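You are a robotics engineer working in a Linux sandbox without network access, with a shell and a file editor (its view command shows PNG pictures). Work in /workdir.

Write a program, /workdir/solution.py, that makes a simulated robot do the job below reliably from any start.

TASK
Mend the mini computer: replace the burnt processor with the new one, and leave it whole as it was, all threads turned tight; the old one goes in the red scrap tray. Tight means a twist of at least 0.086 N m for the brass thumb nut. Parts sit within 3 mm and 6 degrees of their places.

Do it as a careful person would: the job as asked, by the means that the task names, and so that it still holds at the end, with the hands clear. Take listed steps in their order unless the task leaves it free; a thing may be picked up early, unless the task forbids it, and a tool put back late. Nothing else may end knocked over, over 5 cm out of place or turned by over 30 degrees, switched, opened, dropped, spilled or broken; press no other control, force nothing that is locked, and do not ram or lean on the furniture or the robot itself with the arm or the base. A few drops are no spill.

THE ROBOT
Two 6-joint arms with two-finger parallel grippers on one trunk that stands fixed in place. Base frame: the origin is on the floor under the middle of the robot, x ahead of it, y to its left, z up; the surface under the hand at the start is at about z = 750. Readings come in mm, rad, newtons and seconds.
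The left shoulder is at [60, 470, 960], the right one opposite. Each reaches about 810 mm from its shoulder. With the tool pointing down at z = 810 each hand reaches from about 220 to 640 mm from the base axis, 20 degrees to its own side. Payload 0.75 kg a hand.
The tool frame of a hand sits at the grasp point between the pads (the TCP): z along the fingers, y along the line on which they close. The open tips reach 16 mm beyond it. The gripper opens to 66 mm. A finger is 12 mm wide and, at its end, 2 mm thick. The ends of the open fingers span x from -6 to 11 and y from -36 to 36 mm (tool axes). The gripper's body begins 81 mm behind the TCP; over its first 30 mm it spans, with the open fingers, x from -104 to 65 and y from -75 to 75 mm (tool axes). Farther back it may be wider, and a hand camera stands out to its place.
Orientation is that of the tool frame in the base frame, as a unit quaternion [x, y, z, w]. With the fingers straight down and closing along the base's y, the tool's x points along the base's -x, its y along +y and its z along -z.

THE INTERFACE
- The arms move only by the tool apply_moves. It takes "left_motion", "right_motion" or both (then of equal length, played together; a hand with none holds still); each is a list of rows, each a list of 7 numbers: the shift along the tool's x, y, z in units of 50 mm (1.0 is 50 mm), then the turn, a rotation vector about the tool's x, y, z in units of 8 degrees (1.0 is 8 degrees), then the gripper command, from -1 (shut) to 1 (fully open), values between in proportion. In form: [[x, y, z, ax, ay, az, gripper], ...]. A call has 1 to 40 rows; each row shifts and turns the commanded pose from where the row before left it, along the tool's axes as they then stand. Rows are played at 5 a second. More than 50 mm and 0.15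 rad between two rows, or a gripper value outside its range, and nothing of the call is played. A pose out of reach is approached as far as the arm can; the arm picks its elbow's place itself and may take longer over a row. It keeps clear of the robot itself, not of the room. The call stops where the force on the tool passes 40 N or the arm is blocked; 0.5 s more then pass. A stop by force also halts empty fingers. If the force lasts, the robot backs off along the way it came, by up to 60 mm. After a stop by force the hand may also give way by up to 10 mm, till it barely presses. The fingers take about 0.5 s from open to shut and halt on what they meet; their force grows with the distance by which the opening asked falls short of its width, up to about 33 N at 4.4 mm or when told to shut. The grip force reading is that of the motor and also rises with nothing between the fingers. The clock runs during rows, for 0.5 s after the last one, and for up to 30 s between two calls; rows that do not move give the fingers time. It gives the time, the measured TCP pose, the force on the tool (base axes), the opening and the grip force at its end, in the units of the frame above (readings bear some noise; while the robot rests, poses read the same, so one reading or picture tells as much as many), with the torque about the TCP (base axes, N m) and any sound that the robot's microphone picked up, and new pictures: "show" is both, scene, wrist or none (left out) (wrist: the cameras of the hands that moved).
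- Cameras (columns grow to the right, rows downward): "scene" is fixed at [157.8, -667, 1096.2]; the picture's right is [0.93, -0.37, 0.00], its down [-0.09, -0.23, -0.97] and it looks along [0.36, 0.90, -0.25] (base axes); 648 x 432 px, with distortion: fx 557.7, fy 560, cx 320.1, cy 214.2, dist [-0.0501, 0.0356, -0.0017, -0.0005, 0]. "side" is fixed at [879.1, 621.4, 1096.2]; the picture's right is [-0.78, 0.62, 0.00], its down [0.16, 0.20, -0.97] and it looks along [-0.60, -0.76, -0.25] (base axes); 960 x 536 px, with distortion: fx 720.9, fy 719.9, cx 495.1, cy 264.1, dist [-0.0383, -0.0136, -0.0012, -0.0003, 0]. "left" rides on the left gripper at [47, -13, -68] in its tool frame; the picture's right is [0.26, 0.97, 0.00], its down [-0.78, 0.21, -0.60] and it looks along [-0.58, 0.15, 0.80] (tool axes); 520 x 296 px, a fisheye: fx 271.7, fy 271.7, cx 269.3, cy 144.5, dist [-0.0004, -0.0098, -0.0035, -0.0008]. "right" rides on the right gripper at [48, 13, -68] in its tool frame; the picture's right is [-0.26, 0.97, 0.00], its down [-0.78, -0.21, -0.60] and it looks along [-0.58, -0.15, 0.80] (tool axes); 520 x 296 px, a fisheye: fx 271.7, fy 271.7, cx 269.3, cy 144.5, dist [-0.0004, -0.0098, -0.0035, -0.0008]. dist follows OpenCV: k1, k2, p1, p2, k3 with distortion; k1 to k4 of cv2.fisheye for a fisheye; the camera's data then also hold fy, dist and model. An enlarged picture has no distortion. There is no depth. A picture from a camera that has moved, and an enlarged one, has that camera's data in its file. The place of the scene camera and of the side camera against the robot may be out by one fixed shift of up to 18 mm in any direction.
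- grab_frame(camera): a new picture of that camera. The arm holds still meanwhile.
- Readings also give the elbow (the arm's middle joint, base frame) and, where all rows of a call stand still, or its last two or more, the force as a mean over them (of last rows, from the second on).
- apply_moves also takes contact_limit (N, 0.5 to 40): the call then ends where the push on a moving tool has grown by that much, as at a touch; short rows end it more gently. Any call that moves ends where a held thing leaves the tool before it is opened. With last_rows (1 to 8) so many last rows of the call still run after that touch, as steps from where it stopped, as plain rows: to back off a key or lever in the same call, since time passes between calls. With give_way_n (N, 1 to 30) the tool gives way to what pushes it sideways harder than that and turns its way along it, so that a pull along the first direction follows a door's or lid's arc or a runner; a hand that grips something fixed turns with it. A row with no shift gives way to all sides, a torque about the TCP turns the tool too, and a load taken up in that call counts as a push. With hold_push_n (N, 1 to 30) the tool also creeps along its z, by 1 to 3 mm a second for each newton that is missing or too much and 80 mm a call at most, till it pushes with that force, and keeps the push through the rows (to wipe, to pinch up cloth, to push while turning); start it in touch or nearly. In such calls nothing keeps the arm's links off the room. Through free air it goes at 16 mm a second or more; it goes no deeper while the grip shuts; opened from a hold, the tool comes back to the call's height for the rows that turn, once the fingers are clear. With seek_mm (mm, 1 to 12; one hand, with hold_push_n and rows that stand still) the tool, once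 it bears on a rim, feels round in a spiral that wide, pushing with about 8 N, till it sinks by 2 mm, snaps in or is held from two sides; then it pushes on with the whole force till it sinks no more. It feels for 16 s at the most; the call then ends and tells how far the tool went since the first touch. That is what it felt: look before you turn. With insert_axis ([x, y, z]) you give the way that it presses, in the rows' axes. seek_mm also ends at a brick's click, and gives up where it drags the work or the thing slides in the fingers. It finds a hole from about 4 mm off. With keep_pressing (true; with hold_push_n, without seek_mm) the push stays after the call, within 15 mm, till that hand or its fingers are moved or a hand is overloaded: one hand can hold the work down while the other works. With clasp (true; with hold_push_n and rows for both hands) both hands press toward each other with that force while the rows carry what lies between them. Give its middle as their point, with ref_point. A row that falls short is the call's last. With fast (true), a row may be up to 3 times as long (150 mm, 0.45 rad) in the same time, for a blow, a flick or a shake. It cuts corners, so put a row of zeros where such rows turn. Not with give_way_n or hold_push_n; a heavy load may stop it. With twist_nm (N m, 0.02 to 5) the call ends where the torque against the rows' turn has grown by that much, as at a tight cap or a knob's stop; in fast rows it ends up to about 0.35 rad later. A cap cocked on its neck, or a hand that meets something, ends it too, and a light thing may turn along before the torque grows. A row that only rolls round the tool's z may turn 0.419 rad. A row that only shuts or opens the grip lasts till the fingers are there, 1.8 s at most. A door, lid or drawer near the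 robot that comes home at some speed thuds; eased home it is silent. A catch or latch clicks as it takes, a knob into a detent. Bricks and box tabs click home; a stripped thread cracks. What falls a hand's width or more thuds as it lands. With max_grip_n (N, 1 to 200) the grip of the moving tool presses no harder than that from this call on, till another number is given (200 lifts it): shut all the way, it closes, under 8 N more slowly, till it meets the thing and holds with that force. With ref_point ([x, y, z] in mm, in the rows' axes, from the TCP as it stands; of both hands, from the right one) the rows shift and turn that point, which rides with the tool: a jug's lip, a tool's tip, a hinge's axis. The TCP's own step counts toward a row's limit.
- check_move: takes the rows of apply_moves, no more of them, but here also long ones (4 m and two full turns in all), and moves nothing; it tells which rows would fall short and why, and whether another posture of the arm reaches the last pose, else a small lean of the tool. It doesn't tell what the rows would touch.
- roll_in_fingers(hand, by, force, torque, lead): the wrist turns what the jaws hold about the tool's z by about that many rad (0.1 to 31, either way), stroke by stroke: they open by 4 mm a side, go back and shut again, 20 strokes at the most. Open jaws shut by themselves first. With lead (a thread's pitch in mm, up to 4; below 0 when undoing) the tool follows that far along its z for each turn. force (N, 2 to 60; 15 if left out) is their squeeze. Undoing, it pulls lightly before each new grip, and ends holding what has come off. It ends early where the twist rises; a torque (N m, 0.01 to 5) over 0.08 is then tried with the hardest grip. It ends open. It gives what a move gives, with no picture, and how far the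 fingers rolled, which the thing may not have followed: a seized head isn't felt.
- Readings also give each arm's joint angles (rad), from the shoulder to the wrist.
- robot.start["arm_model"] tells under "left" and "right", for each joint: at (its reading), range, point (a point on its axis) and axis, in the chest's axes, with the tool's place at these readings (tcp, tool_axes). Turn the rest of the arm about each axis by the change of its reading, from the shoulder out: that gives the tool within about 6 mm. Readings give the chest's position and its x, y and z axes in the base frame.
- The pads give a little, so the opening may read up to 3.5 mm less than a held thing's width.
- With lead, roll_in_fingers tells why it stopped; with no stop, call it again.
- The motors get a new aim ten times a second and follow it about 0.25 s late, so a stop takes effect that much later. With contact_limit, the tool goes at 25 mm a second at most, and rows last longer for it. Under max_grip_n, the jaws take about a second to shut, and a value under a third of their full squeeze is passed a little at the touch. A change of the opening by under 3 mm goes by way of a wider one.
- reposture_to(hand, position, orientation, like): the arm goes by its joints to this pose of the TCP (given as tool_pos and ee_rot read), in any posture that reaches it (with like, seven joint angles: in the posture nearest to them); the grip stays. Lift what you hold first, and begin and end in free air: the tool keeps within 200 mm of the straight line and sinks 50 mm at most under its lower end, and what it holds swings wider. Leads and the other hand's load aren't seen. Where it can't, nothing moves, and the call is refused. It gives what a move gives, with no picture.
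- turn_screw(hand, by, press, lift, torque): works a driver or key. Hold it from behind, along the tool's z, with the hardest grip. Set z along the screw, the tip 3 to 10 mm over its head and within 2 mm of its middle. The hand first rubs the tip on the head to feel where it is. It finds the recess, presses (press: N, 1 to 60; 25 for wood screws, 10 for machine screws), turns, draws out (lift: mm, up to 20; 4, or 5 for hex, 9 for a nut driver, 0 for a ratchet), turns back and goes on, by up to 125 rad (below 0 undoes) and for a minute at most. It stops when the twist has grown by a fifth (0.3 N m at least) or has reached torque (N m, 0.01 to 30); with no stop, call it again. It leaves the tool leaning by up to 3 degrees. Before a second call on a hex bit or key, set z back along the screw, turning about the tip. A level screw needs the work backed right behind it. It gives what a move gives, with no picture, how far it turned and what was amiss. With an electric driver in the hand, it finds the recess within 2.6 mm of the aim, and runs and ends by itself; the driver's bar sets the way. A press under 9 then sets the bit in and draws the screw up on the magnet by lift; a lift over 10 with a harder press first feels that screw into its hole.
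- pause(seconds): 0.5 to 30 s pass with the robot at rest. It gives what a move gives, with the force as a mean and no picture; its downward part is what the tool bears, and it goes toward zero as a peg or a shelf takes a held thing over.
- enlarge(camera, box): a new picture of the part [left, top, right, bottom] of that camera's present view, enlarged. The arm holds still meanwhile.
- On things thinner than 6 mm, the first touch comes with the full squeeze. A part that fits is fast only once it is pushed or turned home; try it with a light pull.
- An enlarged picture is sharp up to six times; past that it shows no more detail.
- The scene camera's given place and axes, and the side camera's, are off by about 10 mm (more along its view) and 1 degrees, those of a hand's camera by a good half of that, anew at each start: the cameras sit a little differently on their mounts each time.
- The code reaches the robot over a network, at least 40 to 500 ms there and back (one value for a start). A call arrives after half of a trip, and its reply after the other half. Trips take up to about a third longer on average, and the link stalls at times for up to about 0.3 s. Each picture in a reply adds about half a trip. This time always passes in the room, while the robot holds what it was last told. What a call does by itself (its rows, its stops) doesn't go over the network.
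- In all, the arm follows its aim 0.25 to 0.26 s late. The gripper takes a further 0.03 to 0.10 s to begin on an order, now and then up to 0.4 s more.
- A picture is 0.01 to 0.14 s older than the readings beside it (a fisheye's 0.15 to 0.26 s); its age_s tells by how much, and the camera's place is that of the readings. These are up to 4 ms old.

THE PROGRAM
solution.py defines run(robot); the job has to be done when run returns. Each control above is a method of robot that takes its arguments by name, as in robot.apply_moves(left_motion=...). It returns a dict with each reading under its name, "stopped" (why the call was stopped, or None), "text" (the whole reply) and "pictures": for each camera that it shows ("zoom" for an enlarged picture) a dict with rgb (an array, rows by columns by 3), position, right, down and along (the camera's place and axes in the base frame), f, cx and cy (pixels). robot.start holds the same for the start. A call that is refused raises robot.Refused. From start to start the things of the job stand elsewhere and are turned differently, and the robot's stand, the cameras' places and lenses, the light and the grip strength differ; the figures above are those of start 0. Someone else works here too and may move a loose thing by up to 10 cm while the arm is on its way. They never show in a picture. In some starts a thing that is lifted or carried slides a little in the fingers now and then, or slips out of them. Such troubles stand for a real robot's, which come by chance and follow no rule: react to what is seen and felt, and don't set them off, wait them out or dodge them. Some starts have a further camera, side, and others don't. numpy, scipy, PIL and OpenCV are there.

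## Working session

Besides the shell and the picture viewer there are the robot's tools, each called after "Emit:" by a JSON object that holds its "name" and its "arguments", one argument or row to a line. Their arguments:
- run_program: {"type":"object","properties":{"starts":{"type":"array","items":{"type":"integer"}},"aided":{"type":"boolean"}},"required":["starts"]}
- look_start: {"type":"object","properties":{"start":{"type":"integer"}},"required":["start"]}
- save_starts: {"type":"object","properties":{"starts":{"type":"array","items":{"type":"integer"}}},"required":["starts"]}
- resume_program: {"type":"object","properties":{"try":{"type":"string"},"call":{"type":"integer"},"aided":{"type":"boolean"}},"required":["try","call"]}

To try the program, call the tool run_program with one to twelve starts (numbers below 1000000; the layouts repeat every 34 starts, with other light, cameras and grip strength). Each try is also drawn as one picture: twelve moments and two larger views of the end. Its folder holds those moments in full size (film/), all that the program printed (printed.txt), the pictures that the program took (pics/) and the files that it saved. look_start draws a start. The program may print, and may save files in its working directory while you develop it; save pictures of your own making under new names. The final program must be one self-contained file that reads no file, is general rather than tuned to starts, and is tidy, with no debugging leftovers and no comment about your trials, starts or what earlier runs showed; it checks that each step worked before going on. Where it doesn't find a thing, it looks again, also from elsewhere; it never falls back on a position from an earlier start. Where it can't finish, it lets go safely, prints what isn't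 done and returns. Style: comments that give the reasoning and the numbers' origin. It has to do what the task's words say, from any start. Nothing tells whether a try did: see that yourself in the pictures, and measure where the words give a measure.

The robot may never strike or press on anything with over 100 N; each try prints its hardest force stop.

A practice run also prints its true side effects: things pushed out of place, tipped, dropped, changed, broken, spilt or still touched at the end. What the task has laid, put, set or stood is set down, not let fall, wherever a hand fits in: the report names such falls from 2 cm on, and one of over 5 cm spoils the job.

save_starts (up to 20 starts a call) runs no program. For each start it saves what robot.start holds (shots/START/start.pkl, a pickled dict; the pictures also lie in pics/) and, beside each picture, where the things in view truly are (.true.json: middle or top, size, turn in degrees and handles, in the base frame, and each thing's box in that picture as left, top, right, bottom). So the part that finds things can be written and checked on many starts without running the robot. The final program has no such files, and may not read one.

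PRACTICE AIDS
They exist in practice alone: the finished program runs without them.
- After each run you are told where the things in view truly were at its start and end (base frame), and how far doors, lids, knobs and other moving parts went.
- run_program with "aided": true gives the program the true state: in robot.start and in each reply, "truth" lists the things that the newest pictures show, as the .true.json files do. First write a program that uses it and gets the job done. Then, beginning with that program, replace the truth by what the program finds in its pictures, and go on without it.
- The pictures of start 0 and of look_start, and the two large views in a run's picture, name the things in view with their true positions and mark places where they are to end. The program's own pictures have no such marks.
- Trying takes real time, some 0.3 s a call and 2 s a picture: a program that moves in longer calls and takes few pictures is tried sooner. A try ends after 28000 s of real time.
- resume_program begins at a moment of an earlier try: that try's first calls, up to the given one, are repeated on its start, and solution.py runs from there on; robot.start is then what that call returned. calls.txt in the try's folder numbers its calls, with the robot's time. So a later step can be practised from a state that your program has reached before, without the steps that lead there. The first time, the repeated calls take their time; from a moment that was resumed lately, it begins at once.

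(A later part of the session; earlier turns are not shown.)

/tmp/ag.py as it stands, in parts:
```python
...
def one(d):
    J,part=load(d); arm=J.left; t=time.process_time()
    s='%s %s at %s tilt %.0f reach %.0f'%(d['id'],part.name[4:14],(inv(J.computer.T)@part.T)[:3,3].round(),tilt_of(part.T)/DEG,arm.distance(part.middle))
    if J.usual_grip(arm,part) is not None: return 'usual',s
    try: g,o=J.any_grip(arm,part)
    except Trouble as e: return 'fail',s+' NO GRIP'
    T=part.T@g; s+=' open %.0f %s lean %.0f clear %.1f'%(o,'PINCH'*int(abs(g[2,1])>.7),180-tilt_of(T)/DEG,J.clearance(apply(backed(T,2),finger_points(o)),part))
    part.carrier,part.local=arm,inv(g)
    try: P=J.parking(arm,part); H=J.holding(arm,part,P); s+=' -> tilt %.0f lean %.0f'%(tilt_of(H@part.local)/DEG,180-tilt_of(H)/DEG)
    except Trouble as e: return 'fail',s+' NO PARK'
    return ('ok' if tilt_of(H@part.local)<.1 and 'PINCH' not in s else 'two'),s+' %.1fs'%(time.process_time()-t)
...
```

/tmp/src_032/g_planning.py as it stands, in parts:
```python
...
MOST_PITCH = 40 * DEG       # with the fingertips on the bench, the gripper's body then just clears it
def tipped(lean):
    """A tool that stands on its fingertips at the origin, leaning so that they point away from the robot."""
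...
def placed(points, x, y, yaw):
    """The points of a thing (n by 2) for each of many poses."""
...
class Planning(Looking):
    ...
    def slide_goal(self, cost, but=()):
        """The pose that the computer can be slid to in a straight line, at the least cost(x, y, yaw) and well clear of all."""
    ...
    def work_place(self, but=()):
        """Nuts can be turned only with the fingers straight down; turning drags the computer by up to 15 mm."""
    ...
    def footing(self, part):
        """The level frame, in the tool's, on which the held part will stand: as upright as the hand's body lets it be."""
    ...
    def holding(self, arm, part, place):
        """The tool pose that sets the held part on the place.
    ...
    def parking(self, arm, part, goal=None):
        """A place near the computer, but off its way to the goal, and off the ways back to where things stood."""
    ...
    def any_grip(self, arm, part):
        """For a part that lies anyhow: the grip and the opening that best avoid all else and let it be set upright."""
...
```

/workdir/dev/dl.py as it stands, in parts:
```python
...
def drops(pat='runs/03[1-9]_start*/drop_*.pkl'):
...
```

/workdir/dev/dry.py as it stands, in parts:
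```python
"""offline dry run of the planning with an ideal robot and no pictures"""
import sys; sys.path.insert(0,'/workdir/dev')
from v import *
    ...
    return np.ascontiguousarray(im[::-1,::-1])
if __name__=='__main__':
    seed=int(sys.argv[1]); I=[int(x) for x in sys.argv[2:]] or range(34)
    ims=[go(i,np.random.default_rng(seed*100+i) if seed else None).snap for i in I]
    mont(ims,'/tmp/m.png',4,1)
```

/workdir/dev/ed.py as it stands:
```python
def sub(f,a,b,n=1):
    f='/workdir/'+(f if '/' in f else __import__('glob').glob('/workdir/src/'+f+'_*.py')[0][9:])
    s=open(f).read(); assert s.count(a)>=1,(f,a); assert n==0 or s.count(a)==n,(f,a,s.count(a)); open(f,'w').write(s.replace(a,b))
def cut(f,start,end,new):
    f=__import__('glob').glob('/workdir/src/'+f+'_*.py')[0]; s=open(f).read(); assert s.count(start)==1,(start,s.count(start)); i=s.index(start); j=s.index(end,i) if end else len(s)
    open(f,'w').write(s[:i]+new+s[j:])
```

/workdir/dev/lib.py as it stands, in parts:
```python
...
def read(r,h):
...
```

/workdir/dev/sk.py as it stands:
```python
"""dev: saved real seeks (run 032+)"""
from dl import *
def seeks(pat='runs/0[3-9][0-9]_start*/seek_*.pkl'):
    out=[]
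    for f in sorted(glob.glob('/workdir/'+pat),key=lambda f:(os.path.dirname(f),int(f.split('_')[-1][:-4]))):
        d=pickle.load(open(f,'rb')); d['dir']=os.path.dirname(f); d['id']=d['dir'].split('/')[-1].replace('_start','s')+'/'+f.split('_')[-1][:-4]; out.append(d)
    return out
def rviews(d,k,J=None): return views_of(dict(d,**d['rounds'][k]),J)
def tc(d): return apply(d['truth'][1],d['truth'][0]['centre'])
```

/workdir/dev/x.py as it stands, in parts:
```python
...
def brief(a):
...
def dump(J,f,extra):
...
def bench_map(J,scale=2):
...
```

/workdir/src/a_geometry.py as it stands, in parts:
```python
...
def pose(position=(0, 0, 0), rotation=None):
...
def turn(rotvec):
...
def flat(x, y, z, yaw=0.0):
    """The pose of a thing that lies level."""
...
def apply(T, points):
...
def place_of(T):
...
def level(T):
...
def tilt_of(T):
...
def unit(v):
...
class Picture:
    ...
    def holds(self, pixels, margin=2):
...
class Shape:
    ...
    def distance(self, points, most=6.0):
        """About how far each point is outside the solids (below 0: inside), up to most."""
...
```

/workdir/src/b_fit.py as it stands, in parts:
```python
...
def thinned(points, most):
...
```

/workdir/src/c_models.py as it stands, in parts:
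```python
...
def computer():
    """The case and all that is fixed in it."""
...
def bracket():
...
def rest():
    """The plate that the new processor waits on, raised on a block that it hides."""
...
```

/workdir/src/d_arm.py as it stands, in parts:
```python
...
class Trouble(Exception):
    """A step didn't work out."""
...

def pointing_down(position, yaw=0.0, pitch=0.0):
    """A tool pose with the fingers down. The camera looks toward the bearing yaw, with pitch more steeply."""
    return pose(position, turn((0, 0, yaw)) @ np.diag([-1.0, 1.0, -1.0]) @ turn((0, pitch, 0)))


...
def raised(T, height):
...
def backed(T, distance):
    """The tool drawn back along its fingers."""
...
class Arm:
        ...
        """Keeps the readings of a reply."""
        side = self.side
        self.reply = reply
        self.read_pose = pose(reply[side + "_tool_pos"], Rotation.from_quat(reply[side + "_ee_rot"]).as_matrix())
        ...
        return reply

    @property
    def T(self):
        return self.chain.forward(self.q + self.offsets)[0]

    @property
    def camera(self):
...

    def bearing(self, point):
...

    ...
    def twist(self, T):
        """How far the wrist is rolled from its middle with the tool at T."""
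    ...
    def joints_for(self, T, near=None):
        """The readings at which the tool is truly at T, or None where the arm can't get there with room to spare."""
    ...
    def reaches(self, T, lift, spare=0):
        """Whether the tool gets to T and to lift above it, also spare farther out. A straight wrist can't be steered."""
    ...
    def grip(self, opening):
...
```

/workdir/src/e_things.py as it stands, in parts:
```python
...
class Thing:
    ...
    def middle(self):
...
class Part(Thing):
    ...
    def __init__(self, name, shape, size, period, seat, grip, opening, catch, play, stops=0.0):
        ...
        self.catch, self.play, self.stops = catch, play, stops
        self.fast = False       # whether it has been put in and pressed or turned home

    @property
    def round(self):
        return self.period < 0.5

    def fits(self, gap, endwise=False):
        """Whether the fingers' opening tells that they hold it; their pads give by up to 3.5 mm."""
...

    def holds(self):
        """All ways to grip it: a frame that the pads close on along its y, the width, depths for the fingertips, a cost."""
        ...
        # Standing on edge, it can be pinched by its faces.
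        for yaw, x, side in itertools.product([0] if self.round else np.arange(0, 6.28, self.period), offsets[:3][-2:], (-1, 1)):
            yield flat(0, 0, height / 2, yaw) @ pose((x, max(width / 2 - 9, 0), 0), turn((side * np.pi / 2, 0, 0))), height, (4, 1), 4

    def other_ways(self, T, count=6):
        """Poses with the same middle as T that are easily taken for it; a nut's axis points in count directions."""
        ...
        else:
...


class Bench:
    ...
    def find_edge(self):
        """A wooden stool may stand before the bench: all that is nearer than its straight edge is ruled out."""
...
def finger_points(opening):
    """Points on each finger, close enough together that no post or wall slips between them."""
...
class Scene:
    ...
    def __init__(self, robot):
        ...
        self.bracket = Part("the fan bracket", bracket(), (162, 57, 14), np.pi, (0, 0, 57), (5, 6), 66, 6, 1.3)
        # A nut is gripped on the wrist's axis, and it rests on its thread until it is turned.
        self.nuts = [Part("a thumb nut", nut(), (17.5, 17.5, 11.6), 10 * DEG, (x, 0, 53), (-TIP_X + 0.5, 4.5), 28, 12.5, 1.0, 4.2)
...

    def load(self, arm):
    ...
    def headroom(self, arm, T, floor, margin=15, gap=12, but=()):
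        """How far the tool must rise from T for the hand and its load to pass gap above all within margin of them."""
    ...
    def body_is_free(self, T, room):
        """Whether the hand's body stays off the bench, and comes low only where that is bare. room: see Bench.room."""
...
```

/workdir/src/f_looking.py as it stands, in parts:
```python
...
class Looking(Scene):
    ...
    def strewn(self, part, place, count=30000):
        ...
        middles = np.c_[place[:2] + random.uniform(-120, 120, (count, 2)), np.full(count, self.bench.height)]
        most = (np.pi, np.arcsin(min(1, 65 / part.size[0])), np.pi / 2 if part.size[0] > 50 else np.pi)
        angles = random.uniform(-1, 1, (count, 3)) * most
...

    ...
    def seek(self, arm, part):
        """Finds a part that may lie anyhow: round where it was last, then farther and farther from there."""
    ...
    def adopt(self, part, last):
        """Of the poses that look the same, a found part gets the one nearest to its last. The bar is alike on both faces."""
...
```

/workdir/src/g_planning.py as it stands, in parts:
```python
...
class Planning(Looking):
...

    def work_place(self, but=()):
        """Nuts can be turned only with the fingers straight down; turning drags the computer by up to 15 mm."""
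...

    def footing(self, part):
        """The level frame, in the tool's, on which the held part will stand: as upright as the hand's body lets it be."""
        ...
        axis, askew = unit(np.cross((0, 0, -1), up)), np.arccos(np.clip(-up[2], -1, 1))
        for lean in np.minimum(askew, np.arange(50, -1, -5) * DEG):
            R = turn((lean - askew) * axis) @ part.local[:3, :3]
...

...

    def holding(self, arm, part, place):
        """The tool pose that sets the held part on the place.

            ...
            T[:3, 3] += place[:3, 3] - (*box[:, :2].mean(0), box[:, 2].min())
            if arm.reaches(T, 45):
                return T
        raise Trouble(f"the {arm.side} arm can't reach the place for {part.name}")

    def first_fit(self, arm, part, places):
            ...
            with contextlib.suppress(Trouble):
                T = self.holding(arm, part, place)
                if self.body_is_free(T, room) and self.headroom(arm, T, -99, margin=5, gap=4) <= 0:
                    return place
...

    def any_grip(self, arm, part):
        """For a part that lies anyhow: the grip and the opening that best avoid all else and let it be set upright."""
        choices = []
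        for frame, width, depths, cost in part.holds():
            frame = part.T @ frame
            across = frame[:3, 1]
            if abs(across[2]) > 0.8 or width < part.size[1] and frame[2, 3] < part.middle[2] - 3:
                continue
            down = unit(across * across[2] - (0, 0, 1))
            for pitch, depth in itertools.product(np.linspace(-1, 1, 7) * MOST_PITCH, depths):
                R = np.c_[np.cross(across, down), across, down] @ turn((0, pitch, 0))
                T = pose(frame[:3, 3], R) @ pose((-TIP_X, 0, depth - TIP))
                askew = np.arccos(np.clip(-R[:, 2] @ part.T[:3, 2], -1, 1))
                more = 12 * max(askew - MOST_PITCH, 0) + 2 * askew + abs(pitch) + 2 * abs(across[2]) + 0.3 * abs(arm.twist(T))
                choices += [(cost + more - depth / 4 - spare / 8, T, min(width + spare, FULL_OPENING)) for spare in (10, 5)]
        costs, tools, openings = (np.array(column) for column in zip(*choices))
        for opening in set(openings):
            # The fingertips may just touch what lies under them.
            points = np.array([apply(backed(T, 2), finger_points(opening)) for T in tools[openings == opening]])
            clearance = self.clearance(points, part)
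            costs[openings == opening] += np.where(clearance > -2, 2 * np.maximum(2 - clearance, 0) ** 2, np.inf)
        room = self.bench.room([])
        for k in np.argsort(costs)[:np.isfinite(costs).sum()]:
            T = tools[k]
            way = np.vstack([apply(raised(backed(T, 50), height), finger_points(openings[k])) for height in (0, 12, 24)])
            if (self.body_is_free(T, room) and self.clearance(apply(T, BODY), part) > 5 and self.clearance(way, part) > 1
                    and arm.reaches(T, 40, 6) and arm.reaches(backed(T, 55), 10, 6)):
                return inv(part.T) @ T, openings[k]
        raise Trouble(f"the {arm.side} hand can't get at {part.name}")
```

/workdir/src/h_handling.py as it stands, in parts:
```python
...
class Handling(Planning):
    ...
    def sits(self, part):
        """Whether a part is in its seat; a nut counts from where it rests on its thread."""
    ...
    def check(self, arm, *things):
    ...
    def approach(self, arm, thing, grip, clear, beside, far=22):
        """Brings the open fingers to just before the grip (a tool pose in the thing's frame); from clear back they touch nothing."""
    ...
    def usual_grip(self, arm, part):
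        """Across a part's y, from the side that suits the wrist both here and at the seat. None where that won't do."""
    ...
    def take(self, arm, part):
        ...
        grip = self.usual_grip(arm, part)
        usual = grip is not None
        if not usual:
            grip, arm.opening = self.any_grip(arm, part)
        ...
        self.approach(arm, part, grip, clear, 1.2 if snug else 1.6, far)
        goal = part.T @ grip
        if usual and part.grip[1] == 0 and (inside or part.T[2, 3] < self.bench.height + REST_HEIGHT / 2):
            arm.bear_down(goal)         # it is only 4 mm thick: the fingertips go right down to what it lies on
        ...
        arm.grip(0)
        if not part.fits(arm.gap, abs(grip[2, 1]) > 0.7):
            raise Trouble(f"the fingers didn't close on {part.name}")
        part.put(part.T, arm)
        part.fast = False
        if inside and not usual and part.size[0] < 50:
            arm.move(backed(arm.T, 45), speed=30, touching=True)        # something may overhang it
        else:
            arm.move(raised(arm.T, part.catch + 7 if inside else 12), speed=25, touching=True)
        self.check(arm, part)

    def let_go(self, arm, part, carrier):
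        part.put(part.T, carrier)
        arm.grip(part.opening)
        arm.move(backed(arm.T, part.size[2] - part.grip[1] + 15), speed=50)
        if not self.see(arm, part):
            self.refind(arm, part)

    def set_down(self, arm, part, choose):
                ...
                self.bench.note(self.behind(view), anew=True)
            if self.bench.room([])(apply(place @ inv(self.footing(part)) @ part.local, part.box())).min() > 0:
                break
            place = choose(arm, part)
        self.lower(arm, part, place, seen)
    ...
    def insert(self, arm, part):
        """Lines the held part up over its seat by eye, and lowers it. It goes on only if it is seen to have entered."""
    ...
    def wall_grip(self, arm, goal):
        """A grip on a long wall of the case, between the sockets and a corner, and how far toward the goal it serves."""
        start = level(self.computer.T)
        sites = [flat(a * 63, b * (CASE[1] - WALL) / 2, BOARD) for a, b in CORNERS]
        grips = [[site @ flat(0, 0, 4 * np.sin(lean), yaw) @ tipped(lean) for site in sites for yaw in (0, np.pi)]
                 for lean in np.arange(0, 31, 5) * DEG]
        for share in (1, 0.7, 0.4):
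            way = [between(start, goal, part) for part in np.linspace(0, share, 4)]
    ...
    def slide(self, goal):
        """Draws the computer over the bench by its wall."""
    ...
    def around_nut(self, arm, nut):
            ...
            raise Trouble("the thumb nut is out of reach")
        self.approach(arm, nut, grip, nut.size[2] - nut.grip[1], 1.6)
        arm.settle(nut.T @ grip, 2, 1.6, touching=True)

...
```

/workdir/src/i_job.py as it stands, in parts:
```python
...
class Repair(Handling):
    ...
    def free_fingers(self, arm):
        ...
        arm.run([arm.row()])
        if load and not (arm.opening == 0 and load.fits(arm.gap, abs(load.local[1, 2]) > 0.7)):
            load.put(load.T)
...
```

```bash
cd /workdir; python - <<'E'
import sys; sys.path.insert(0,'/workdir/dev')
from ed import *
sub('e','''        self.fast = False       # whether it has been put in and pressed or turned home
''','''        self.fast = False       # whether it has been put in and pressed or turned home
        self.span = size[1]     # its width between the fingers
        self.failed = []        # tool poses from which it couldn't be taken
        # Where its faces can be pinched: x, z and its thickness there.
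        self.faces = [(x, size[2] / 2, size[2]) for x in ([0] if self.round else np.array([-0.2, 0.2]) * min(size[0], 100))]
''')
cut('e','''    def fits(self, gap, endwise=False):''','''    def holds(self):''','''    def fits(self, gap):
        """Whether the fingers' opening tells that they hold it; their pads give by up to 3.5 mm."""
        return max(self.span - 3.6, 0.6) < gap < self.span + 1.2

''')
cut('e','''        for yaw, x, side in itertools.product([0] if self.round''','''    def other_ways(''','''        for yaw, (x, z, thickness), side in itertools.product(np.arange(0, 6.28, 7 if self.round else self.period), self.faces, (-1, 1)):
            frame = flat(0, 0, z, yaw) @ pose((x, max(width / 2 - 9, 0), 0), turn((side * np.pi / 2, 0, 0)))
            yield frame, thickness, (4, 1), 4 + abs(x) / 30

''')
sub('e','''        # A nut is gripped on the wrist's axis''','''        self.bracket.faces += [(x, 13, 2) for x in (-62, -40, 40, 62)]      # the bare plate beside the fan
        # A nut is gripped on the wrist's axis''')
cut('g','''    def any_grip(self, arm, part):''',None,'''    def any_grip(self, arm, part):
        """For a part that lies anyhow: the grip, opening and span that best avoid all else and let it be set upright."""
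        choices = []
        for frame, span, depths, cost in part.holds():
            frame = part.T @ frame
            across = frame[:3, 1]
            if abs(across[2]) > 0.8 or span < part.size[1] and frame[2, 3] < part.middle[2] - 3:
                continue
            down = unit(across * across[2] - (0, 0, 1))
            for pitch, depth in itertools.product(np.linspace(-1, 1, 7) * MOST_PITCH, depths):
                R = np.c_[np.cross(across, down), across, down] @ turn((0, pitch, 0))
                T = pose(frame[:3, 3], R) @ pose((-TIP_X, 0, depth - TIP))
                askew = np.arccos(np.clip(-R[:, 2] @ part.T[:3, 2], -1, 1))
                more = 12 * max(askew - MOST_PITCH, 0) + 2 * askew + abs(pitch) + 2 * abs(across[2]) + 0.3 * abs(arm.twist(T))
                if askew > np.pi / 2:       # held by its upper end, it leaves the hand more room to turn it over
                    more += 0.4 * R[:, 2] @ (frame[:3, 3] - part.middle)
                more += 6 * sum(np.trace(R.T @ other[:3, :3]) > 2.85 for other in part.failed)
                choices += [(cost + more - depth / 4 - spare / 8, T, min(span + spare, FULL_OPENING), span) for spare in (10, 5)]
        costs, tools, openings, spans = (np.array(column) for column in zip(*choices))
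        for opening in set(openings):
            # The fingertips may just touch what lies under them.
            points = np.array([apply(backed(T, 2), finger_points(opening)) for T in tools[openings == opening]])
            clearance = self.clearance(points, part)
            costs[openings == opening] += np.where(clearance > -2, 2 * np.maximum(2 - clearance, 0) ** 2, np.inf)
        if part.small:      # it is drawn out along the fingers, and mustn't hook under anything
            outline = apply(part.T, thinned(part.shape.points, 50))
            for k in np.flatnonzero(np.isfinite(costs)):
                way = outline - np.arange(8, 46, 5)[:, None, None] * tools[k, :3, 2]
                costs[k] += 6 * min(self.clearance(way, part).min() + 0.5, 0) ** 2
        room = self.bench.room([])
        for k in np.argsort(costs)[:np.isfinite(costs).sum()]:
            T = tools[k]
            way = np.vstack([apply(raised(backed(T, 50), height), finger_points(openings[k])) for height in (0, 12, 24)])
            if (self.body_is_free(T, room) and self.clearance(apply(T, BODY), part) > 5 and self.clearance(way, part) > 1
                    and arm.reaches(T, 40, 10) and arm.reaches(backed(T, 55), 10, 10)):
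                return inv(part.T) @ T, openings[k], spans[k]
        raise Trouble(f"the {arm.side} hand can't get at {part.name}")
''')
sub('e','''    def fits(self, gap):''','''    @property
    def small(self):
        return self.size[0] < 50

    def fits(self, gap):''')
sub('f','''np.pi / 2 if part.size[0] > 50 else np.pi)''','''np.pi if part.small else np.pi / 2)''')
sub('g','''np.arange(50, -1, -5) * DEG''','''np.arange(66, -1, -3) * DEG''')
sub('g','''    def holding(self, arm, part, place):
''','''    def holding(self, arm, part, place, spare=0):
''')
sub('g','''            if arm.reaches(T, 45):
                return T''','''            if arm.reaches(T, 45, spare) and arm.reaches(backed(T, 35), 0, spare):
                return T''')
sub('g','''                T = self.holding(arm, part, place)
                if self.body''','''                T = self.holding(arm, part, place, 8)
                if self.body''')
cut('h','''        usual = grip is not None
''','''        goal = part.T @ grip
''','''        usual, part.span = grip is not None, part.size[1]
        if not usual:
            grip, arm.opening, part.span = self.any_grip(arm, part)
            part.failed.append(part.T @ grip)       # until it has worked
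        clear, far = (part.size[2] - part.grip[1], 22) if usual else (14, 36)
        self.approach(arm, part, grip, clear, 1.2 if arm.opening < part.span + 6 else 1.6, far)
''')
sub('h','''        if not part.fits(arm.gap, abs(grip[2, 1]) > 0.7):
''','''        if not part.fits(arm.gap):
            part.doubt = 25 * (not usual)       # what was seen may not have been the part
''')
sub('h','''        if inside and not usual and part.size[0] < 50:''','''        if inside and not usual and part.small:''')
sub('h','''speed=25, touching=True)
        self.check(arm, part)

    def let_go(self, arm, part, carrier):
        part.put(part.T, carrier)
        arm.grip(part.opening)
''','''speed=25, touching=True)
        self.check(arm, part)
        part.failed.clear()

    def let_go(self, arm, part, carrier):
        part.put(part.T, carrier)
        arm.grip(min(part.opening, part.span + 14))
        part.span = part.size[1]
''')
sub('h','''            if self.bench.room([])(apply(place @ inv(self.footing(part)) @ part.local, part.box())).min() > 0:
                break
            place''','''            with contextlib.suppress(Trouble):      # it may have swung in the fingers, and the place be out of reach now
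                if self.bench.room([])(apply(self.holding(arm, part, place) @ part.local, part.box())).min() > 0:
                    break
            place''')
sub('h','''        self.approach(arm, nut, grip, nut.size[2] - nut.grip[1], 1.6)
''','''        nut.span = nut.size[1]
        self.approach(arm, nut, grip, nut.size[2] - nut.grip[1], 1.6)
''')
sub('i','''load.fits(arm.gap, abs(load.local[1, 2]) > 0.7))''','''load.fits(arm.gap))''')
E
cat > /tmp/d.py <<'E'
# replays the seeks of run 032+ offline
import sys; sys.path.insert(0,'/workdir/dev')
from sk import *
def load2(d):
    fs=sorted(glob.glob(d['dir']+'/job_*.pkl'),key=lambda f:int(f.split('_')[-1][:-4])); J0=pickle.load(open(fs[-1],'rb'))[1]
    J,part,V=rviews(d,0); J.bench.wood=np.maximum(J0.bench.wood,pickle.load(open(fs[1],'rb'))[1].bench.wood); J.bench.find_edge(); J.left.offsets=J0.left.offsets; J.computer.home=J0.computer.home; J.rest.home=J0.rest.home
    return J,part
def one(d):
    if not d['truth'][0]: return 1,d['id']+' no truth'
    J,part=load2(d); t=time.process_time(); n=[]; wide=[k for k,r in enumerate(d['rounds']) if r['wide']][:3]; cur=[0]
    def sv(arm,p,dist,ang):
        n.append(1)
        if dist==250:
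            if not wide: return []
            cur[0]=wide.pop(0); return rviews(d,cur[0])[2]
        ks=[k for k,r in enumerate(d['rounds']) if not r['wide'] and np.linalg.norm(r['point']-p)<30]
        return rviews(d,ks[0] if ks else cur[0])[2]
    J.steady_views=sv; part.put(d['last']); tt=d['truth'][0]
    try: J.seek(J.left,part)
    except Lost as e: return 0,'%s %s LOST'%(d['id'],part.name)
    e=part.middle-tc(d); dt=tilt_of(part.T)/DEG-tt['tilt']; pickle.dump(part.T,open('/tmp/T_%s.pkl'%d['id'].replace('/','_'),'wb'))
    return np.linalg.norm(e)<5.5 and (abs(dt)<12 or part is J.bar and tt['tilt']>100) and len(n)==2,'%s %s err %s tilt %d dt %d n%d (was %d) %.0fs'%(d['id'],part.name,e.round(),tt['tilt'],dt,len(n),len(d['rounds']),time.process_time()-t)
if __name__=='__main__':
    from multiprocessing import Pool
    cv2.setNumThreads(1); D=[d for d in seeks() if len(sys.argv)<2 or any(a in d['id'] for a in sys.argv[1:])]
    with Pool(2) as P: r=P.map(one,D,1)
    print(sum(g for g,_ in r),len(r))
    for g,s in r:
        if not g or len(sys.argv)>1: print(s)
E
export OMP_NUM_THREADS=1 OPENBLAS_NUM_THREADS=1; time python /tmp/d.py 140/565 143/617 144/615 144/817 141/367 146/604 137/199
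```

```text
4 7
032s137/199 the fan bracket err [ 0. -1.  0.] tilt 56 dt 0 n2 (was 2) 13s
032s140/565 the new processor err [-1.  0.  1.] tilt 180 dt 0 n2 (was 5) 9s
032s141/367 a thumb nut LOST
032s143/617 the new processor err [-0. -0.  1.] tilt 180 dt -2 n2 (was 6) 9s
032s144/615 the new processor LOST
032s144/817 the new processor LOST
032s146/604 the burnt processor err [-0.  3.  3.] tilt 28 dt 0 n2 (was 2) 10s
real	1m0.683s
user	1m42.472s
sys	0m1.035s
```

```bash
cd /workdir; export OMP_NUM_THREADS=1 OPENBLAS_NUM_THREADS=1; cat > /tmp/ag2.py <<'E'
import sys; sys.path.insert(0,'/tmp')
from d import *
import ag
def plan(J,part,name):
    arm=J.left; t=time.process_time()
    s='%s %s at %s tilt %.0f reach %.0f'%(name,part.name[4:14],(inv(J.computer.T)@part.T)[:3,3].round(),tilt_of(part.T)/DEG,arm.distance(part.middle))
    if J.usual_grip(arm,part) is not None: return 'usual',s
    try: g,o,w=J.any_grip(arm,part)
    except Trouble as e: return 'fail',s+' NO GRIP'
    T=part.T@g; s+=' open %.0f %s lean %.0f clear %.1f'%(o,('PINCH%d x%.0f'%(w,g[0,3]))*int(abs(g[2,1])>.7),180-tilt_of(T)/DEG,J.clearance(apply(backed(T,2),finger_points(o)),part))
    part.carrier,part.local=arm,inv(g)
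    try: P=J.parking(arm,part); H=J.holding(arm,part,P); s+=' -> tilt %.0f lean %.0f'%(tilt_of(H@part.local)/DEG,180-tilt_of(H)/DEG)
    except Trouble as e: return 'fail',s+' NO PARK'
    return ('ok' if tilt_of(H@part.local)<.1 and 'PINCH' not in s else 'two'),s+' %.1fs'%(time.process_time()-t)
def one(d):
    if 'rounds' not in d: return plan(*ag.load(d),d['id'])
    J,part=load2(d); f='/tmp/T_%s.pkl'%d['id'].replace('/','_'); T=pickle.load(open(f,'rb')) if os.path.exists(f) else d['T']
    if T is None: return 'none',''
    part.put(T); J.adopt(part,d['last']); return plan(J,part,d['id'])
if __name__=='__main__':
    from multiprocessing import Pool; from collections import Counter
    with Pool(2) as P: r=P.map(one,[d for d in drops()+seeks() if len(sys.argv)<2 or any(a in d['id'] for a in sys.argv[1:])],1)
    print(Counter(k for k,_ in r))
    for k,s in r:
        if k in('fail','two') or len(sys.argv)>1: print(s)
E
time python /tmp/ag2.py
```

```text
Counter({'ok': 80, 'usual': 75, 'two': 33, 'fail': 3, 'none': 1})
031s19/332 umb nut at [-58.  24.  28.] tilt 178 reach 470 open 28  lean 1 clear 1.5 -> tilt 133 lean 45 2.2s
031s19/501 umb nut at [45. 27. 27.] tilt 179 reach 559 open 28  lean 1 clear 0.1 -> tilt 137 lean 42 6.2s
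031s21/98 fan bracke at [-40.  38.  40.] tilt 37 reach 543 open 12 PINCH2 x48 lean 57 clear 3.8 -> tilt 24 lean 66 3.7s
031s26/98 fan bracke at [45. 32. 34.] tilt 69 reach 522 open 24 PINCH14 x30 lean 24 clear 2.1 -> tilt 24 lean 66 1.5s
031s27/725 new proces at [-62.   1.  27.] tilt 115 reach 463 open 14 PINCH4 x-20 lean 28 clear 1.8 -> tilt 33 lean 57 2.6s
031s3/281 umb nut at [-28. -46.  25.] tilt 86 reach 516 open 22  lean 34 clear 0.9 -> tilt 24 lean 48 3.0s
031s3/429 umb nut at [ 60. -23.  28.] tilt 176 reach 517 open 28  lean 40 clear 0.7 -> tilt 101 lean 42 3.0s
031s3/454 umb nut at [ 60. -19.  28.] tilt 180 reach 513 open 22  lean 13 clear 1.4 -> tilt 125 lean 42 4.1s
031s31/363 umb nut at [24. 17. 56.] tilt 89 reach 478 open 28  lean 27 clear 6.0 -> tilt 17 lean 45 3.4s
031s31/389 umb nut at [23. 19. 57.] tilt 88 reach 479 open 28  lean 27 clear 6.0 -> tilt 16 lean 45 3.2s
031s4/270 umb nut at [-44. -54.  31.] tilt 131 reach 354 open 28  lean 29 clear 1.8 -> tilt 63 lean 42 2.0s
031s4/361 umb nut at [51. 13. 28.] tilt 178 reach 465 open 28  lean 13 clear 2.7 -> tilt 120 lean 48 4.0s
031s4/386 umb nut at [50. 13. 28.] tilt 178 reach 461 open 28  lean 13 clear 2.5 -> tilt 120 lean 48 3.3s
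031s5/242 umb nut at [-68. -19.  21.] tilt 50 reach 435 open 22  lean 14 clear 1.5 -> tilt 6 lean 42 3.0s
031s5/394 umb nut at [47. 45. 20.] tilt 45 reach 538 open 28  lean 6 clear 1.3 -> tilt 6 lean 39 4.2s
031s6/418 umb nut at [ 13. -43.  28.] tilt 180 reach 508 open 28  lean 40 clear 0.9 -> tilt 98 lean 42 2.7s
031s8/146 fan bracke at [-53.  42.  51.] tilt 61 reach 508 open 24 PINCH14 x19 lean 29 clear 6.0 -> tilt 27 lean 63 0.7s
031s9/237 umb nut at [-68.  -4.  28.] tilt 179 reach 384 open 22  lean 13 clear -0.3 -> tilt 120 lean 48 2.3s
031s9/281 umb nut at [-68.  -9.  28.] tilt 178 reach 382 open 28  lean 40 clear 0.0 -> tilt 96 lean 42 3.1s
031s9/456 umb nut at [27. 46. 21.] tilt 50 reach 478 open 28  lean 1 clear 2.5 -> tilt 11 lean 39 6.5s
032s136/350 umb nut at [62. 27. 27.] tilt 178 reach 575 open 28  lean 1 clear 1.6 -> tilt 133 lean 45 2.0s
032s137/199 fan bracke at [-38. -33.  41.] tilt 55 reach 532 NO GRIP
032s138/612 new proces at [-60. -93.  10.] tilt 21 reach 446 open 47  lean 16 clear 1.8 NO PARK
032s139/315 umb nut at [-73. -55.  30.] tilt 150 reach 521 open 28  lean 6 clear 1.6 -> tilt 106 lean 45 4.4s
032s139/360 umb nut at [-71. -57.  30.] tilt 156 reach 520 open 28  lean 16 clear 0.8 -> tilt 102 lean 42 2.6s
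032s139/487 umb nut at [ 58. -20.  27.] tilt 179 reach 523 open 28  lean 0 clear 1.6 -> tilt 140 lean 39 7.4s
032s140/565 new proces at [-127.  -20.    5.] tilt 179 reach 367 open 42  lean 27 clear 1.8 -> tilt 103 lean 51 3.0s
032s141/139 fan bracke at [-14.  40.  40.] tilt 37 reach 518 NO GRIP
032s141/267 umb nut at [-52. -42.  24.] tilt 90 reach 420 open 28  lean 18 clear 2.3 -> tilt 34 lean 42 3.1s
032s143/414 umb nut at [ 13. -13.  62.] tilt 148 reach 536 open 22  lean 44 clear 1.1 -> tilt 72 lean 42 2.8s
032s143/617 new proces at [-128.   25.    5.] tilt 177 reach 515 open 47  lean 14 clear 2.8 -> tilt 110 lean 57 1.7s
032s144/615 new proces at [23. 58. 40.] tilt 115 reach 582 open 47  lean 23 clear 6.0 -> tilt 55 lean 48 1.6s
032s144/817 new proces at [24. 60. 37.] tilt 113 reach 589 open 47  lean 23 clear 6.0 -> tilt 53 lean 48 1.7s
032s146/393 umb nut at [22. 50. 33.] tilt 178 reach 569 open 22  lean 40 clear 1.0 -> tilt 97 lean 42 2.8s
032s147/223 umb nut at [-65.  33.  24.] tilt 80 reach 485 open 22 PINCH11 x4 lean 16 clear 2.0 -> tilt 39 lean 51 1.1s
032s147/350 umb nut at [19. 21. 59.] tilt 179 reach 539 open 28  lean 40 clear 1.2 -> tilt 99 lean 42 3.0s
real	1m48.314s
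user	3m28.805s
sys	0m3.543s
```

```bash
cd /workdir; export OMP_NUM_THREADS=1 OPENBLAS_NUM_THREADS=1; python - <<'E'
import sys; sys.path.insert(0,'/workdir/dev')
from ed import *
sub('g','''                T = pose(frame[:3, 3], R) @ pose((-TIP_X, 0, depth - TIP))
''','''                # Pitched, a fingertip reaches down with one of its corners, 4 mm off its middle.
                T = pose(frame[:3, 3] + depth * down, R) @ pose((4 * pitch / MOST_PITCH - TIP_X, 0, -TIP))
''')
E
cat > /tmp/e.py <<'E'
import sys; sys.path.insert(0,'/tmp')
from d import *
import inspect, textwrap, v as V
src=open('/workdir/src/g_planning.py').read(); src=textwrap.dedent(src[src.index('    def any_grip'):])
src=src.replace("        if (self.body_is_free","        print('%.1f'%costs[k],(inv(part.T)@T@pose((TIP_X,0,TIP)))[:3,3].round(),spans[k],openings[k],'lean',round(180-tilt_of(T)/DEG),self.body_is_free(T, room),self.clearance(apply(T, BODY), part).round(),self.clearance(way, part).round(),arm.reaches(T,40,10),arm.reaches(backed(T, 55), 10, 10),arm.joints_for(T))\n        if (self.body_is_free")
exec(src,V.__dict__)
for d in seeks():
    if any(a in d['id'] for a in sys.argv[1:]):
        J,part=load2(d); part.put(d['T']); J.adopt(part,d['last']); print(d['id'],brief(J.computer.T),part.T[:3,2].round(2),'bearing',J.left.bearing(part.middle)/DEG)
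        try: V.any_grip(J,J.left,part)
        except Trouble as e: print(e)
E
python /tmp/e.py 137/199 | head -24;  python /tmp/e.py 141/139 | head -24
```

```text
032s137/199 [392.2  13.2 746.4]@-149 [-0.43  0.7   0.57] bearing -49.51638188737622
-2.4 [-59.  18.  13.] 2 12 lean 51 False 6.0 6.0 False False None
-2.2 [-59.  18.  13.] 2 12 lean 51 True 6.0 6.0 False False None
-1.7 [-59.  18.  13.] 2 7 lean 51 False 6.0 6.0 False False None
-1.6 [-59.  21.  13.] 2 12 lean 51 False 6.0 6.0 False False None
-1.6 [-59.  18.  13.] 2 7 lean 51 True 6.0 6.0 False False None
-1.5 [59. 18. 13.] 2 7 lean 51 True 6.0 6.0 False False None
-1.4 [59. 18. 13.] 2 7 lean 51 False 6.0 6.0 False False None
-1.4 [-59.  21.  13.] 2 12 lean 51 True 6.0 6.0 False False None
-1.3 [59. 21. 13.] 2 12 lean 51 True 6.0 6.0 False False None
-1.0 [-59.  21.  13.] 2 7 lean 51 False 6.0 6.0 False False None
-0.8 [-59.  21.  13.] 2 7 lean 51 True 6.0 6.0 False False None
-0.7 [59. 21. 13.] 2 7 lean 51 True 6.0 6.0 False False None
-0.7 [59. 21. 13.] 2 7 lean 51 False 6.0 6.0 False False None
1.2 [-60.  17.  13.] 2 12 lean 43 True 6.0 6.0 False False None
1.4 [-60.  17.  13.] 2 12 lean 43 True 6.0 6.0 False False None
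1.5 [60. 17. 13.] 2 12 lean 43 True 6.0 6.0 False False None
1.8 [-60.  17.  13.] 2 7 lean 43 True 6.0 6.0 False False None
1.9 [-60.  20.  13.] 2 12 lean 43 True 6.0 6.0 False False None
2.0 [60. 17. 13.] 2 12 lean 43 True 6.0 6.0 False False None
2.0 [-60.  17.  13.] 2 7 lean 43 True 6.0 6.0 False False None
2.1 [-60.  20.  13.] 2 12 lean 43 True 6.0 6.0 False False None
2.2 [60. 17. 13.] 2 7 lean 43 True 6.0 6.0 False False None
2.2 [60. 17. 13.] 2 7 lean 43 True 6.0 6.0 False False None
032s141/139 [442.9 172.6 752.1]@-99 [ 0.59 -0.12  0.8 ] bearing -34.143637020804945
-0.7 [0. 0. 6.] 57.0 66.0 lean 37 True 6.0 6.0 False False None
-0.4 [0. 0. 6.] 57.0 66.0 lean 37 True 6.0 6.0 False False None
-0.1 [0. 0. 6.] 57.0 62.0 lean 37 True 6.0 6.0 False False None
-0.0 [-1.  0.  6.] 57.0 66.0 lean 39 True 6.0 6.0 False False None
0.0 [1. 0. 6.] 57.0 66.0 lean 39 True 6.0 6.0 False False None
0.0 [ 0. -0.  9.] 57.0 66.0 lean 37 True 6.0 6.0 False False None
0.2 [0. 0. 6.] 57.0 62.0 lean 37 True 6.0 6.0 False False None
0.2 [-1.  0.  6.] 57.0 66.0 lean 39 True 6.0 6.0 False False None
0.3 [1. 0. 6.] 57.0 66.0 lean 39 True 6.0 6.0 False False None
0.3 [ 0. -0.  9.] 57.0 66.0 lean 37 True 6.0 6.0 False False None
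0.6 [-1.  0.  6.] 57.0 62.0 lean 39 True 6.0 6.0 False False None
0.6 [20.  0.  6.] 57.0 66.0 lean 37 True 6.0 6.0 False False None
0.6 [1. 0. 6.] 57.0 62.0 lean 39 True 6.0 6.0 False False None
0.6 [ 0. -0.  9.] 57.0 62.0 lean 37 True 6.0 6.0 False False None
0.7 [-2.  0.  7.] 57.0 66.0 lean 44 True 6.0 6.0 False False None
0.7 [-1.  0.  9.] 57.0 66.0 lean 39 True 6.0 6.0 False False None
0.7 [-20.   0.   6.] 57.0 66.0 lean 37 True 6.0 6.0 False False None
0.7 [2. 0. 7.] 57.0 66.0 lean 44 True 6.0 6.0 False False None
0.7 [1. 0. 9.] 57.0 66.0 lean 39 True 6.0 6.0 False False None
0.8 [-1.  0.  6.] 57.0 62.0 lean 39 True 6.0 6.0 False False None
0.9 [1. 0. 6.] 57.0 62.0 lean 39 True 6.0 6.0 False False None
0.9 [-20.  -0.   6.] 57.0 66.0 lean 37 True 6.0 6.0 False False None
0.9 [ 0. -0.  9.] 57.0 62.0 lean 37 True 6.0 6.0 False False NoneTraceback (most recent call last):
  File "/tmp/e.py", line 10, in <module>
    try: V.any_grip(J,J.left,part)
         ~~~~~~~~~~^^^^^^^^^^^^^^^
  File "<string>", line 35, in any_grip
BrokenPipeError: [Errno 32] Broken pipe
Traceback (most recent call last):
  File "/tmp/e.py", line 10, in <module>
    try: V.any_grip(J,J.left,part)
         ~~~~~~~~~~^^^^^^^^^^^^^^^
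  File "<string>", line 35, in any_grip
BrokenPipeError: [Errno 32] Broken pipe
```

```bash
cd /workdir; export OMP_NUM_THREADS=1 OPENBLAS_NUM_THREADS=1; python - <<'E'
import sys; sys.path.insert(0,'/workdir/dev')
from ed import *
sub('d','''def pointing_down(''','''class TooFar(Trouble):
    """A grip would be free, but the arm doesn't reach it."""

    def __init__(self, message, tool):
        super().__init__(message)
        self.tool = tool


def pointing_down(''')
cut('g','''        room = self.bench.room([])
        for k in np.argsort(costs)[:np.isfinite''',None,'''        room, free = self.bench.room([]), []
        for k in np.argsort(costs)[:np.isfinite(costs).sum()]:
            T = tools[k]
            way = np.vstack([apply(raised(backed(T, 50), height), finger_points(openings[k])) for height in (0, 12, 24)])
            if self.body_is_free(T, room) and self.clearance(apply(T, BODY), part) > 5 and self.clearance(way, part) > 1:
                if arm.reaches(T, 40, 10) and arm.reaches(backed(T, 55), 10, 10):
                    return inv(part.T) @ T, openings[k], spans[k]
                free.append(T)
        if free:
            raise TooFar(f"the {arm.side} hand doesn't reach {part.name}", min(free[:30], key=lambda T: T[2, 2]))
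        raise Trouble(f"the {arm.side} hand can't get at {part.name}")
''')
cut('g','''    def work_place(self, but=()):''','''    def footing(''','''    def work_place(self, but=(), tool=None):
        """Nuts can be turned only with the fingers straight down; turning drags the computer by up to 15 mm.

        A tool pose that goes with the computer is to come within reach too. The wrist is 200 mm behind the TCP.
        """
        x0, y0, yaw0 = place_of(self.computer.T)
        points = np.array([(-STUD_X, 0), (STUD_X, 0)])
        if tool is not None:
            points = np.vstack([points, (inv(self.computer.T) @ backed(tool, 260))[:2, 3]])
        return self.slide_goal(lambda x, y, yaw: np.hypot(x - x0, y - y0) + 70 * np.abs(yaw - yaw0)
                               + 4 * np.maximum(self.left.distance(placed(points, x, y, yaw)).max(1) - (REACH - 30), 0), but)

''')
sub('h','''            grip, arm.opening, part.span = self.any_grip(arm, part)
''','''            try:
                grip, arm.opening, part.span = self.any_grip(arm, part)
            except TooFar as far:
                if inside and arm is self.left:
                    self.slide(self.work_place(tool=far.tool))
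                raise
''')
cut('h','''        start = level(self.computer.T)
        sites''','''        for share in (1, 0.7, 0.4):''','''        def free(grip):
            hand = apply(start @ grip, np.vstack([finger_points(arm.opening), BODY]))
            return all(part.shape.distance(apply(inv(part.T), hand)).min() > 3 for part in strays)

        start = level(self.computer.T)
        strays = [part for part in self.things if part.carrier is self.computer and not self.sits(part)]
        sites = [flat(a * 63, b * (CASE[1] - WALL) / 2, BOARD) for a, b in CORNERS]
        grips = [list(filter(free, (site @ flat(0, 0, 4 * np.sin(lean), yaw) @ tipped(lean) for site in sites for yaw in (0, np.pi))))
                 for lean in np.arange(0, 31, 5) * DEG]
''')
E
cat > /tmp/e.py <<'E'
import sys; sys.path.insert(0,'/tmp')
from ag2 import *
for d in seeks():
    if any(a in d['id'] for a in ('137/199','141/139')):
        J,part=load2(d); part.put(d['T']); J.adopt(part,d['last']); print(d['id'],brief(J.computer.T))
        for k in range(3):
            try: J.any_grip(J.left,part); print(plan(J,part,'')); break
            except TooFar as e:
                g=J.work_place(tool=e.tool); J.left.opening=14; grip,g2=J.wall_grip(J.left,g); print(brief(g),brief(g2),grip[:3,3].round()); J.computer.put(g2)
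    if '138/612' in d['id']:
        J,part=load2(d); part.put(d['T']); J.adopt(part,d['last']); print(plan(J,part,'')); cv2.imwrite('/tmp/m.png',bench_map(J)[...,::-1]); print(part.local.round(2),J.footing(part).round(2),brief(J.computer.home),brief(J.computer.T))
E
python /tmp/e.py; python /tmp/ag2.py 140/565 143/617
```

```text
032s137/199 [392.2  13.2 746.4]@-149
[416.2  25.2 746.7]@-107 [416.2  25.2 746.7]@-107 [ 66. -66.  32.]
('two', ' fan bracke at [-38. -33.  41.] tilt 56 reach 517 open 12 PINCH2 x-67 lean 51 clear 6.0 -> tilt 24 lean 66 0.6s')
('fail', ' new proces at [-60. -93.  10.] tilt 21 reach 446 open 47  lean 16 clear 1.8 NO PARK')
[[-0.   -0.97 -0.25 -3.91]
 [-1.    0.    0.    0.  ]
 [-0.    0.25 -0.97 17.77]
 [ 0.    0.    0.    1.  ]] [[-0.   -0.97 -0.25 -3.91]
 [-1.    0.    0.    0.  ]
 [-0.    0.25 -0.97 17.77]
 [ 0.    0.    0.    1.  ]] [464.4  32.7 752.2]@-108 [403.3  62.7 751.3]@-141
032s141/139 [442.9 172.6 752.1]@-99
[442.9 172.6 752. ]@-45 [442.9 172.6 752. ]@-45 [ 66. -66.  32.]
('ok', ' fan bracke at [-14.  40.  40.] tilt 37 reach 479 open 66  lean 37 clear 3.2 -> tilt 0 lean 1 0.8s')
Counter({'two': 2})
032s140/565 new proces at [-127.  -20.    5.] tilt 179 reach 367 open 42  lean 27 clear 3.0 -> tilt 106 lean 48 3.2s
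032s143/617 new proces at [-128.   25.    5.] tilt 177 reach 515 open 47  lean 27 clear 1.8 -> tilt 108 lean 45 1.8s
```

View /tmp/m.png

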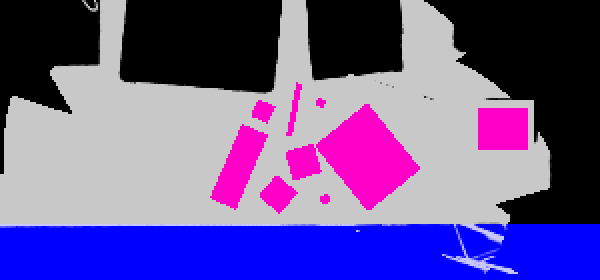

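```bash
cd /workdir; export OMP_NUM_THREADS=1 OPENBLAS_NUM_THREADS=1; cat > /tmp/e.py <<'E'
import sys; sys.path.insert(0,'/tmp')
from ag2 import *
from collections import Counter
for d in seeks():
    if '138/612' in d['id']:
        J,part=load2(d); part.put(d['T']); J.adopt(part,d['last']); arm=J.left
        def ff(arm,part,places):
            C=Counter(); room=J.bench.room([])
            for k,place in enumerate(places):
                try: T=J.holding(arm,part,place,8); r=(J.body_is_free(T,room),round(J.headroom(arm,T,-99,margin=5,gap=4)))
                except Trouble: r='reach'
                C[r]+=1
                if k%100==0: print(brief(place),r)
                if k>500: break
            print(C); raise Trouble('x')
        J.first_fit=ff; plan(J,part,'')
    if '143/617' in d['id']:
        J,part=load2(d); 
        for p,yaw in (((400,480),0),((400,480),.7),((450,420),.3),((380,560),1.2)):
            part.put(flat(*p,J.bench.height+4,yaw)@pose((0,0,0),turn((np.pi,0,0)))); print(plan(J,part,''))
E
python /tmp/e.py
```

```text
[448.  380.  752.2]@-103 reach
[456.  372.  752.2]@-124 (np.True_, -32)
[368.  404.  752.2]@-102 reach
[488.  372.  752.2]@-63 (np.True_, -35)
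[472.  412.  752.2]@-98 (np.True_, -61)
[472.  388.  752.2]@-161 (np.True_, -93)
Counter({'reach': 244, (np.True_, -35): 71, (np.True_, -27): 40, (np.True_, -87): 33, (np.True_, -82): 18, (np.True_, -61): 15, (np.True_, -50): 14, (np.True_, -63): 14, (np.True_, -4): 12, (np.True_, -93): 8, (np.True_, -10): 5, (np.True_, -32): 4, (np.True_, -66): 4, (np.True_, -37): 3, (np.True_, -55): 3, (np.True_, -59): 3, (np.True_, 8): 3, (np.True_, -72): 3, (np.True_, -77): 2, (np.True_, -98): 2, (np.True_, 4): 1})
('two', ' new proces at [-355. -148.    3.] tilt 180 reach 340 open 47  lean 40 clear 2.0 -> tilt 83 lean 57 1.5s')
('two', ' new proces at [-355. -148.    3.] tilt 180 reach 340 open 47  lean 40 clear 2.0 -> tilt 83 lean 57 1.5s')
('two', ' new proces at [-311.  -84.    3.] tilt 180 reach 393 open 47  lean 40 clear 2.0 -> tilt 92 lean 48 0.8s')
('two', ' new proces at [-427. -189.    3.] tilt 180 reach 333 open 47  lean 40 clear 2.0 -> tilt 83 lean 57 1.9s')
```

```bash
cd /workdir; export OMP_NUM_THREADS=1 OPENBLAS_NUM_THREADS=1; cat > /tmp/e.py <<'E'
import sys; sys.path.insert(0,'/tmp')
from ag2 import *
from collections import Counter
for d in seeks():
    if '138/612' in d['id']:
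        J,part=load2(d); part.put(d['T']); J.adopt(part,d['last']); arm=J.left
        def ff(arm,part,places):
            for k,place in zip(range(8),places):
                T=place@inv(J.footing(part)); print(brief(place),brief(T),T[:3,2].round(2),arm.twist(T),[arm.joints_for(X) for X in (T,raised(T,45),backed(T,35))])
            raise Trouble('x')
        J.first_fit=ff; plan(J,part,'')
E
python /tmp/e.py
```

```text
[448.  380.  752.2]@-103 [440.1 381.8 768.5]@-13 [ 0.24 -0.06 -0.97] 0.0 [array([0.23, 0.41, 2.14, 0.02, 0.3 , 0.01]), array([0.23, 0.29, 2.13, 0.02, 0.44, 0.01]), array([0.23, 0.3 , 2.17, 0.02, 0.39, 0.01])]
[432.  388.  752.2]@-102 [424.  389.8 768.5]@-12 [ 0.24 -0.05 -0.97] 0.0 [array([0.22, 0.38, 2.21, 0.02, 0.27, 0.01]), array([0.22, 0.25, 2.2 , 0.02, 0.41, 0.01]), array([0.22, 0.26, 2.24, 0.02, 0.36, 0.01])]
[416.  396.  752.2]@-102 [408.  397.7 768.5]@-12 [ 0.24 -0.05 -0.97] 4.440892098500626e-16 [array([0.2 , 0.34, 2.28, 0.02, 0.23, 0.01]), array([0.2 , 0.21, 2.26, 0.02, 0.39, 0.01]), array([0.2 , 0.22, 2.3 , 0.02, 0.34, 0.01])]
[456.  380.  752.2]@-103 [448.1 381.8 768.5]@-13 [ 0.24 -0.05 -0.97] 0.0 [array([0.22, 0.43, 2.11, 0.02, 0.32, 0.01]), array([0.22, 0.3 , 2.1 , 0.02, 0.45, 0.01]), array([0.22, 0.31, 2.14, 0.02, 0.41, 0.01])]
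[472.  372.  752.2]@-103 [464.1 373.9 768.5]@-13 [ 0.24 -0.06 -0.97] 0.0 [array([0.23, 0.46, 2.04, 0.02, 0.36, 0.01]), array([0.23, 0.35, 2.03, 0.02, 0.48, 0.01]), array([0.23, 0.35, 2.07, 0.02, 0.44, 0.01])]
[440.  388.  752.2]@-102 [432.  389.7 768.5]@-12 [ 0.24 -0.05 -0.97] 0.0 [array([0.21, 0.39, 2.18, 0.02, 0.28, 0.01]), array([0.21, 0.26, 2.17, 0.02, 0.43, 0.01]), array([0.21, 0.28, 2.21, 0.02, 0.38, 0.01])]
[400.  404.  752.2]@-101 [392.  405.6 768.5]@-11 [ 0.24 -0.05 -0.97] 0.0 [array([0.19, 0.31, 2.34, 0.02, 0.2 , 0.01]), array([0.19, 0.17, 2.33, 0.02, 0.36, 0.01]), array([0.19, 0.18, 2.37, 0.02, 0.31, 0.01])]
[424.  396.  752.2]@-101 [416.  397.6 768.5]@-11 [ 0.24 -0.05 -0.97] 4.440892098500626e-16 [array([0.2 , 0.36, 2.25, 0.02, 0.25, 0.01]), array([0.2 , 0.22, 2.23, 0.02, 0.4 , 0.01]), array([0.2 , 0.24, 2.27, 0.02, 0.35, 0.01])]
```

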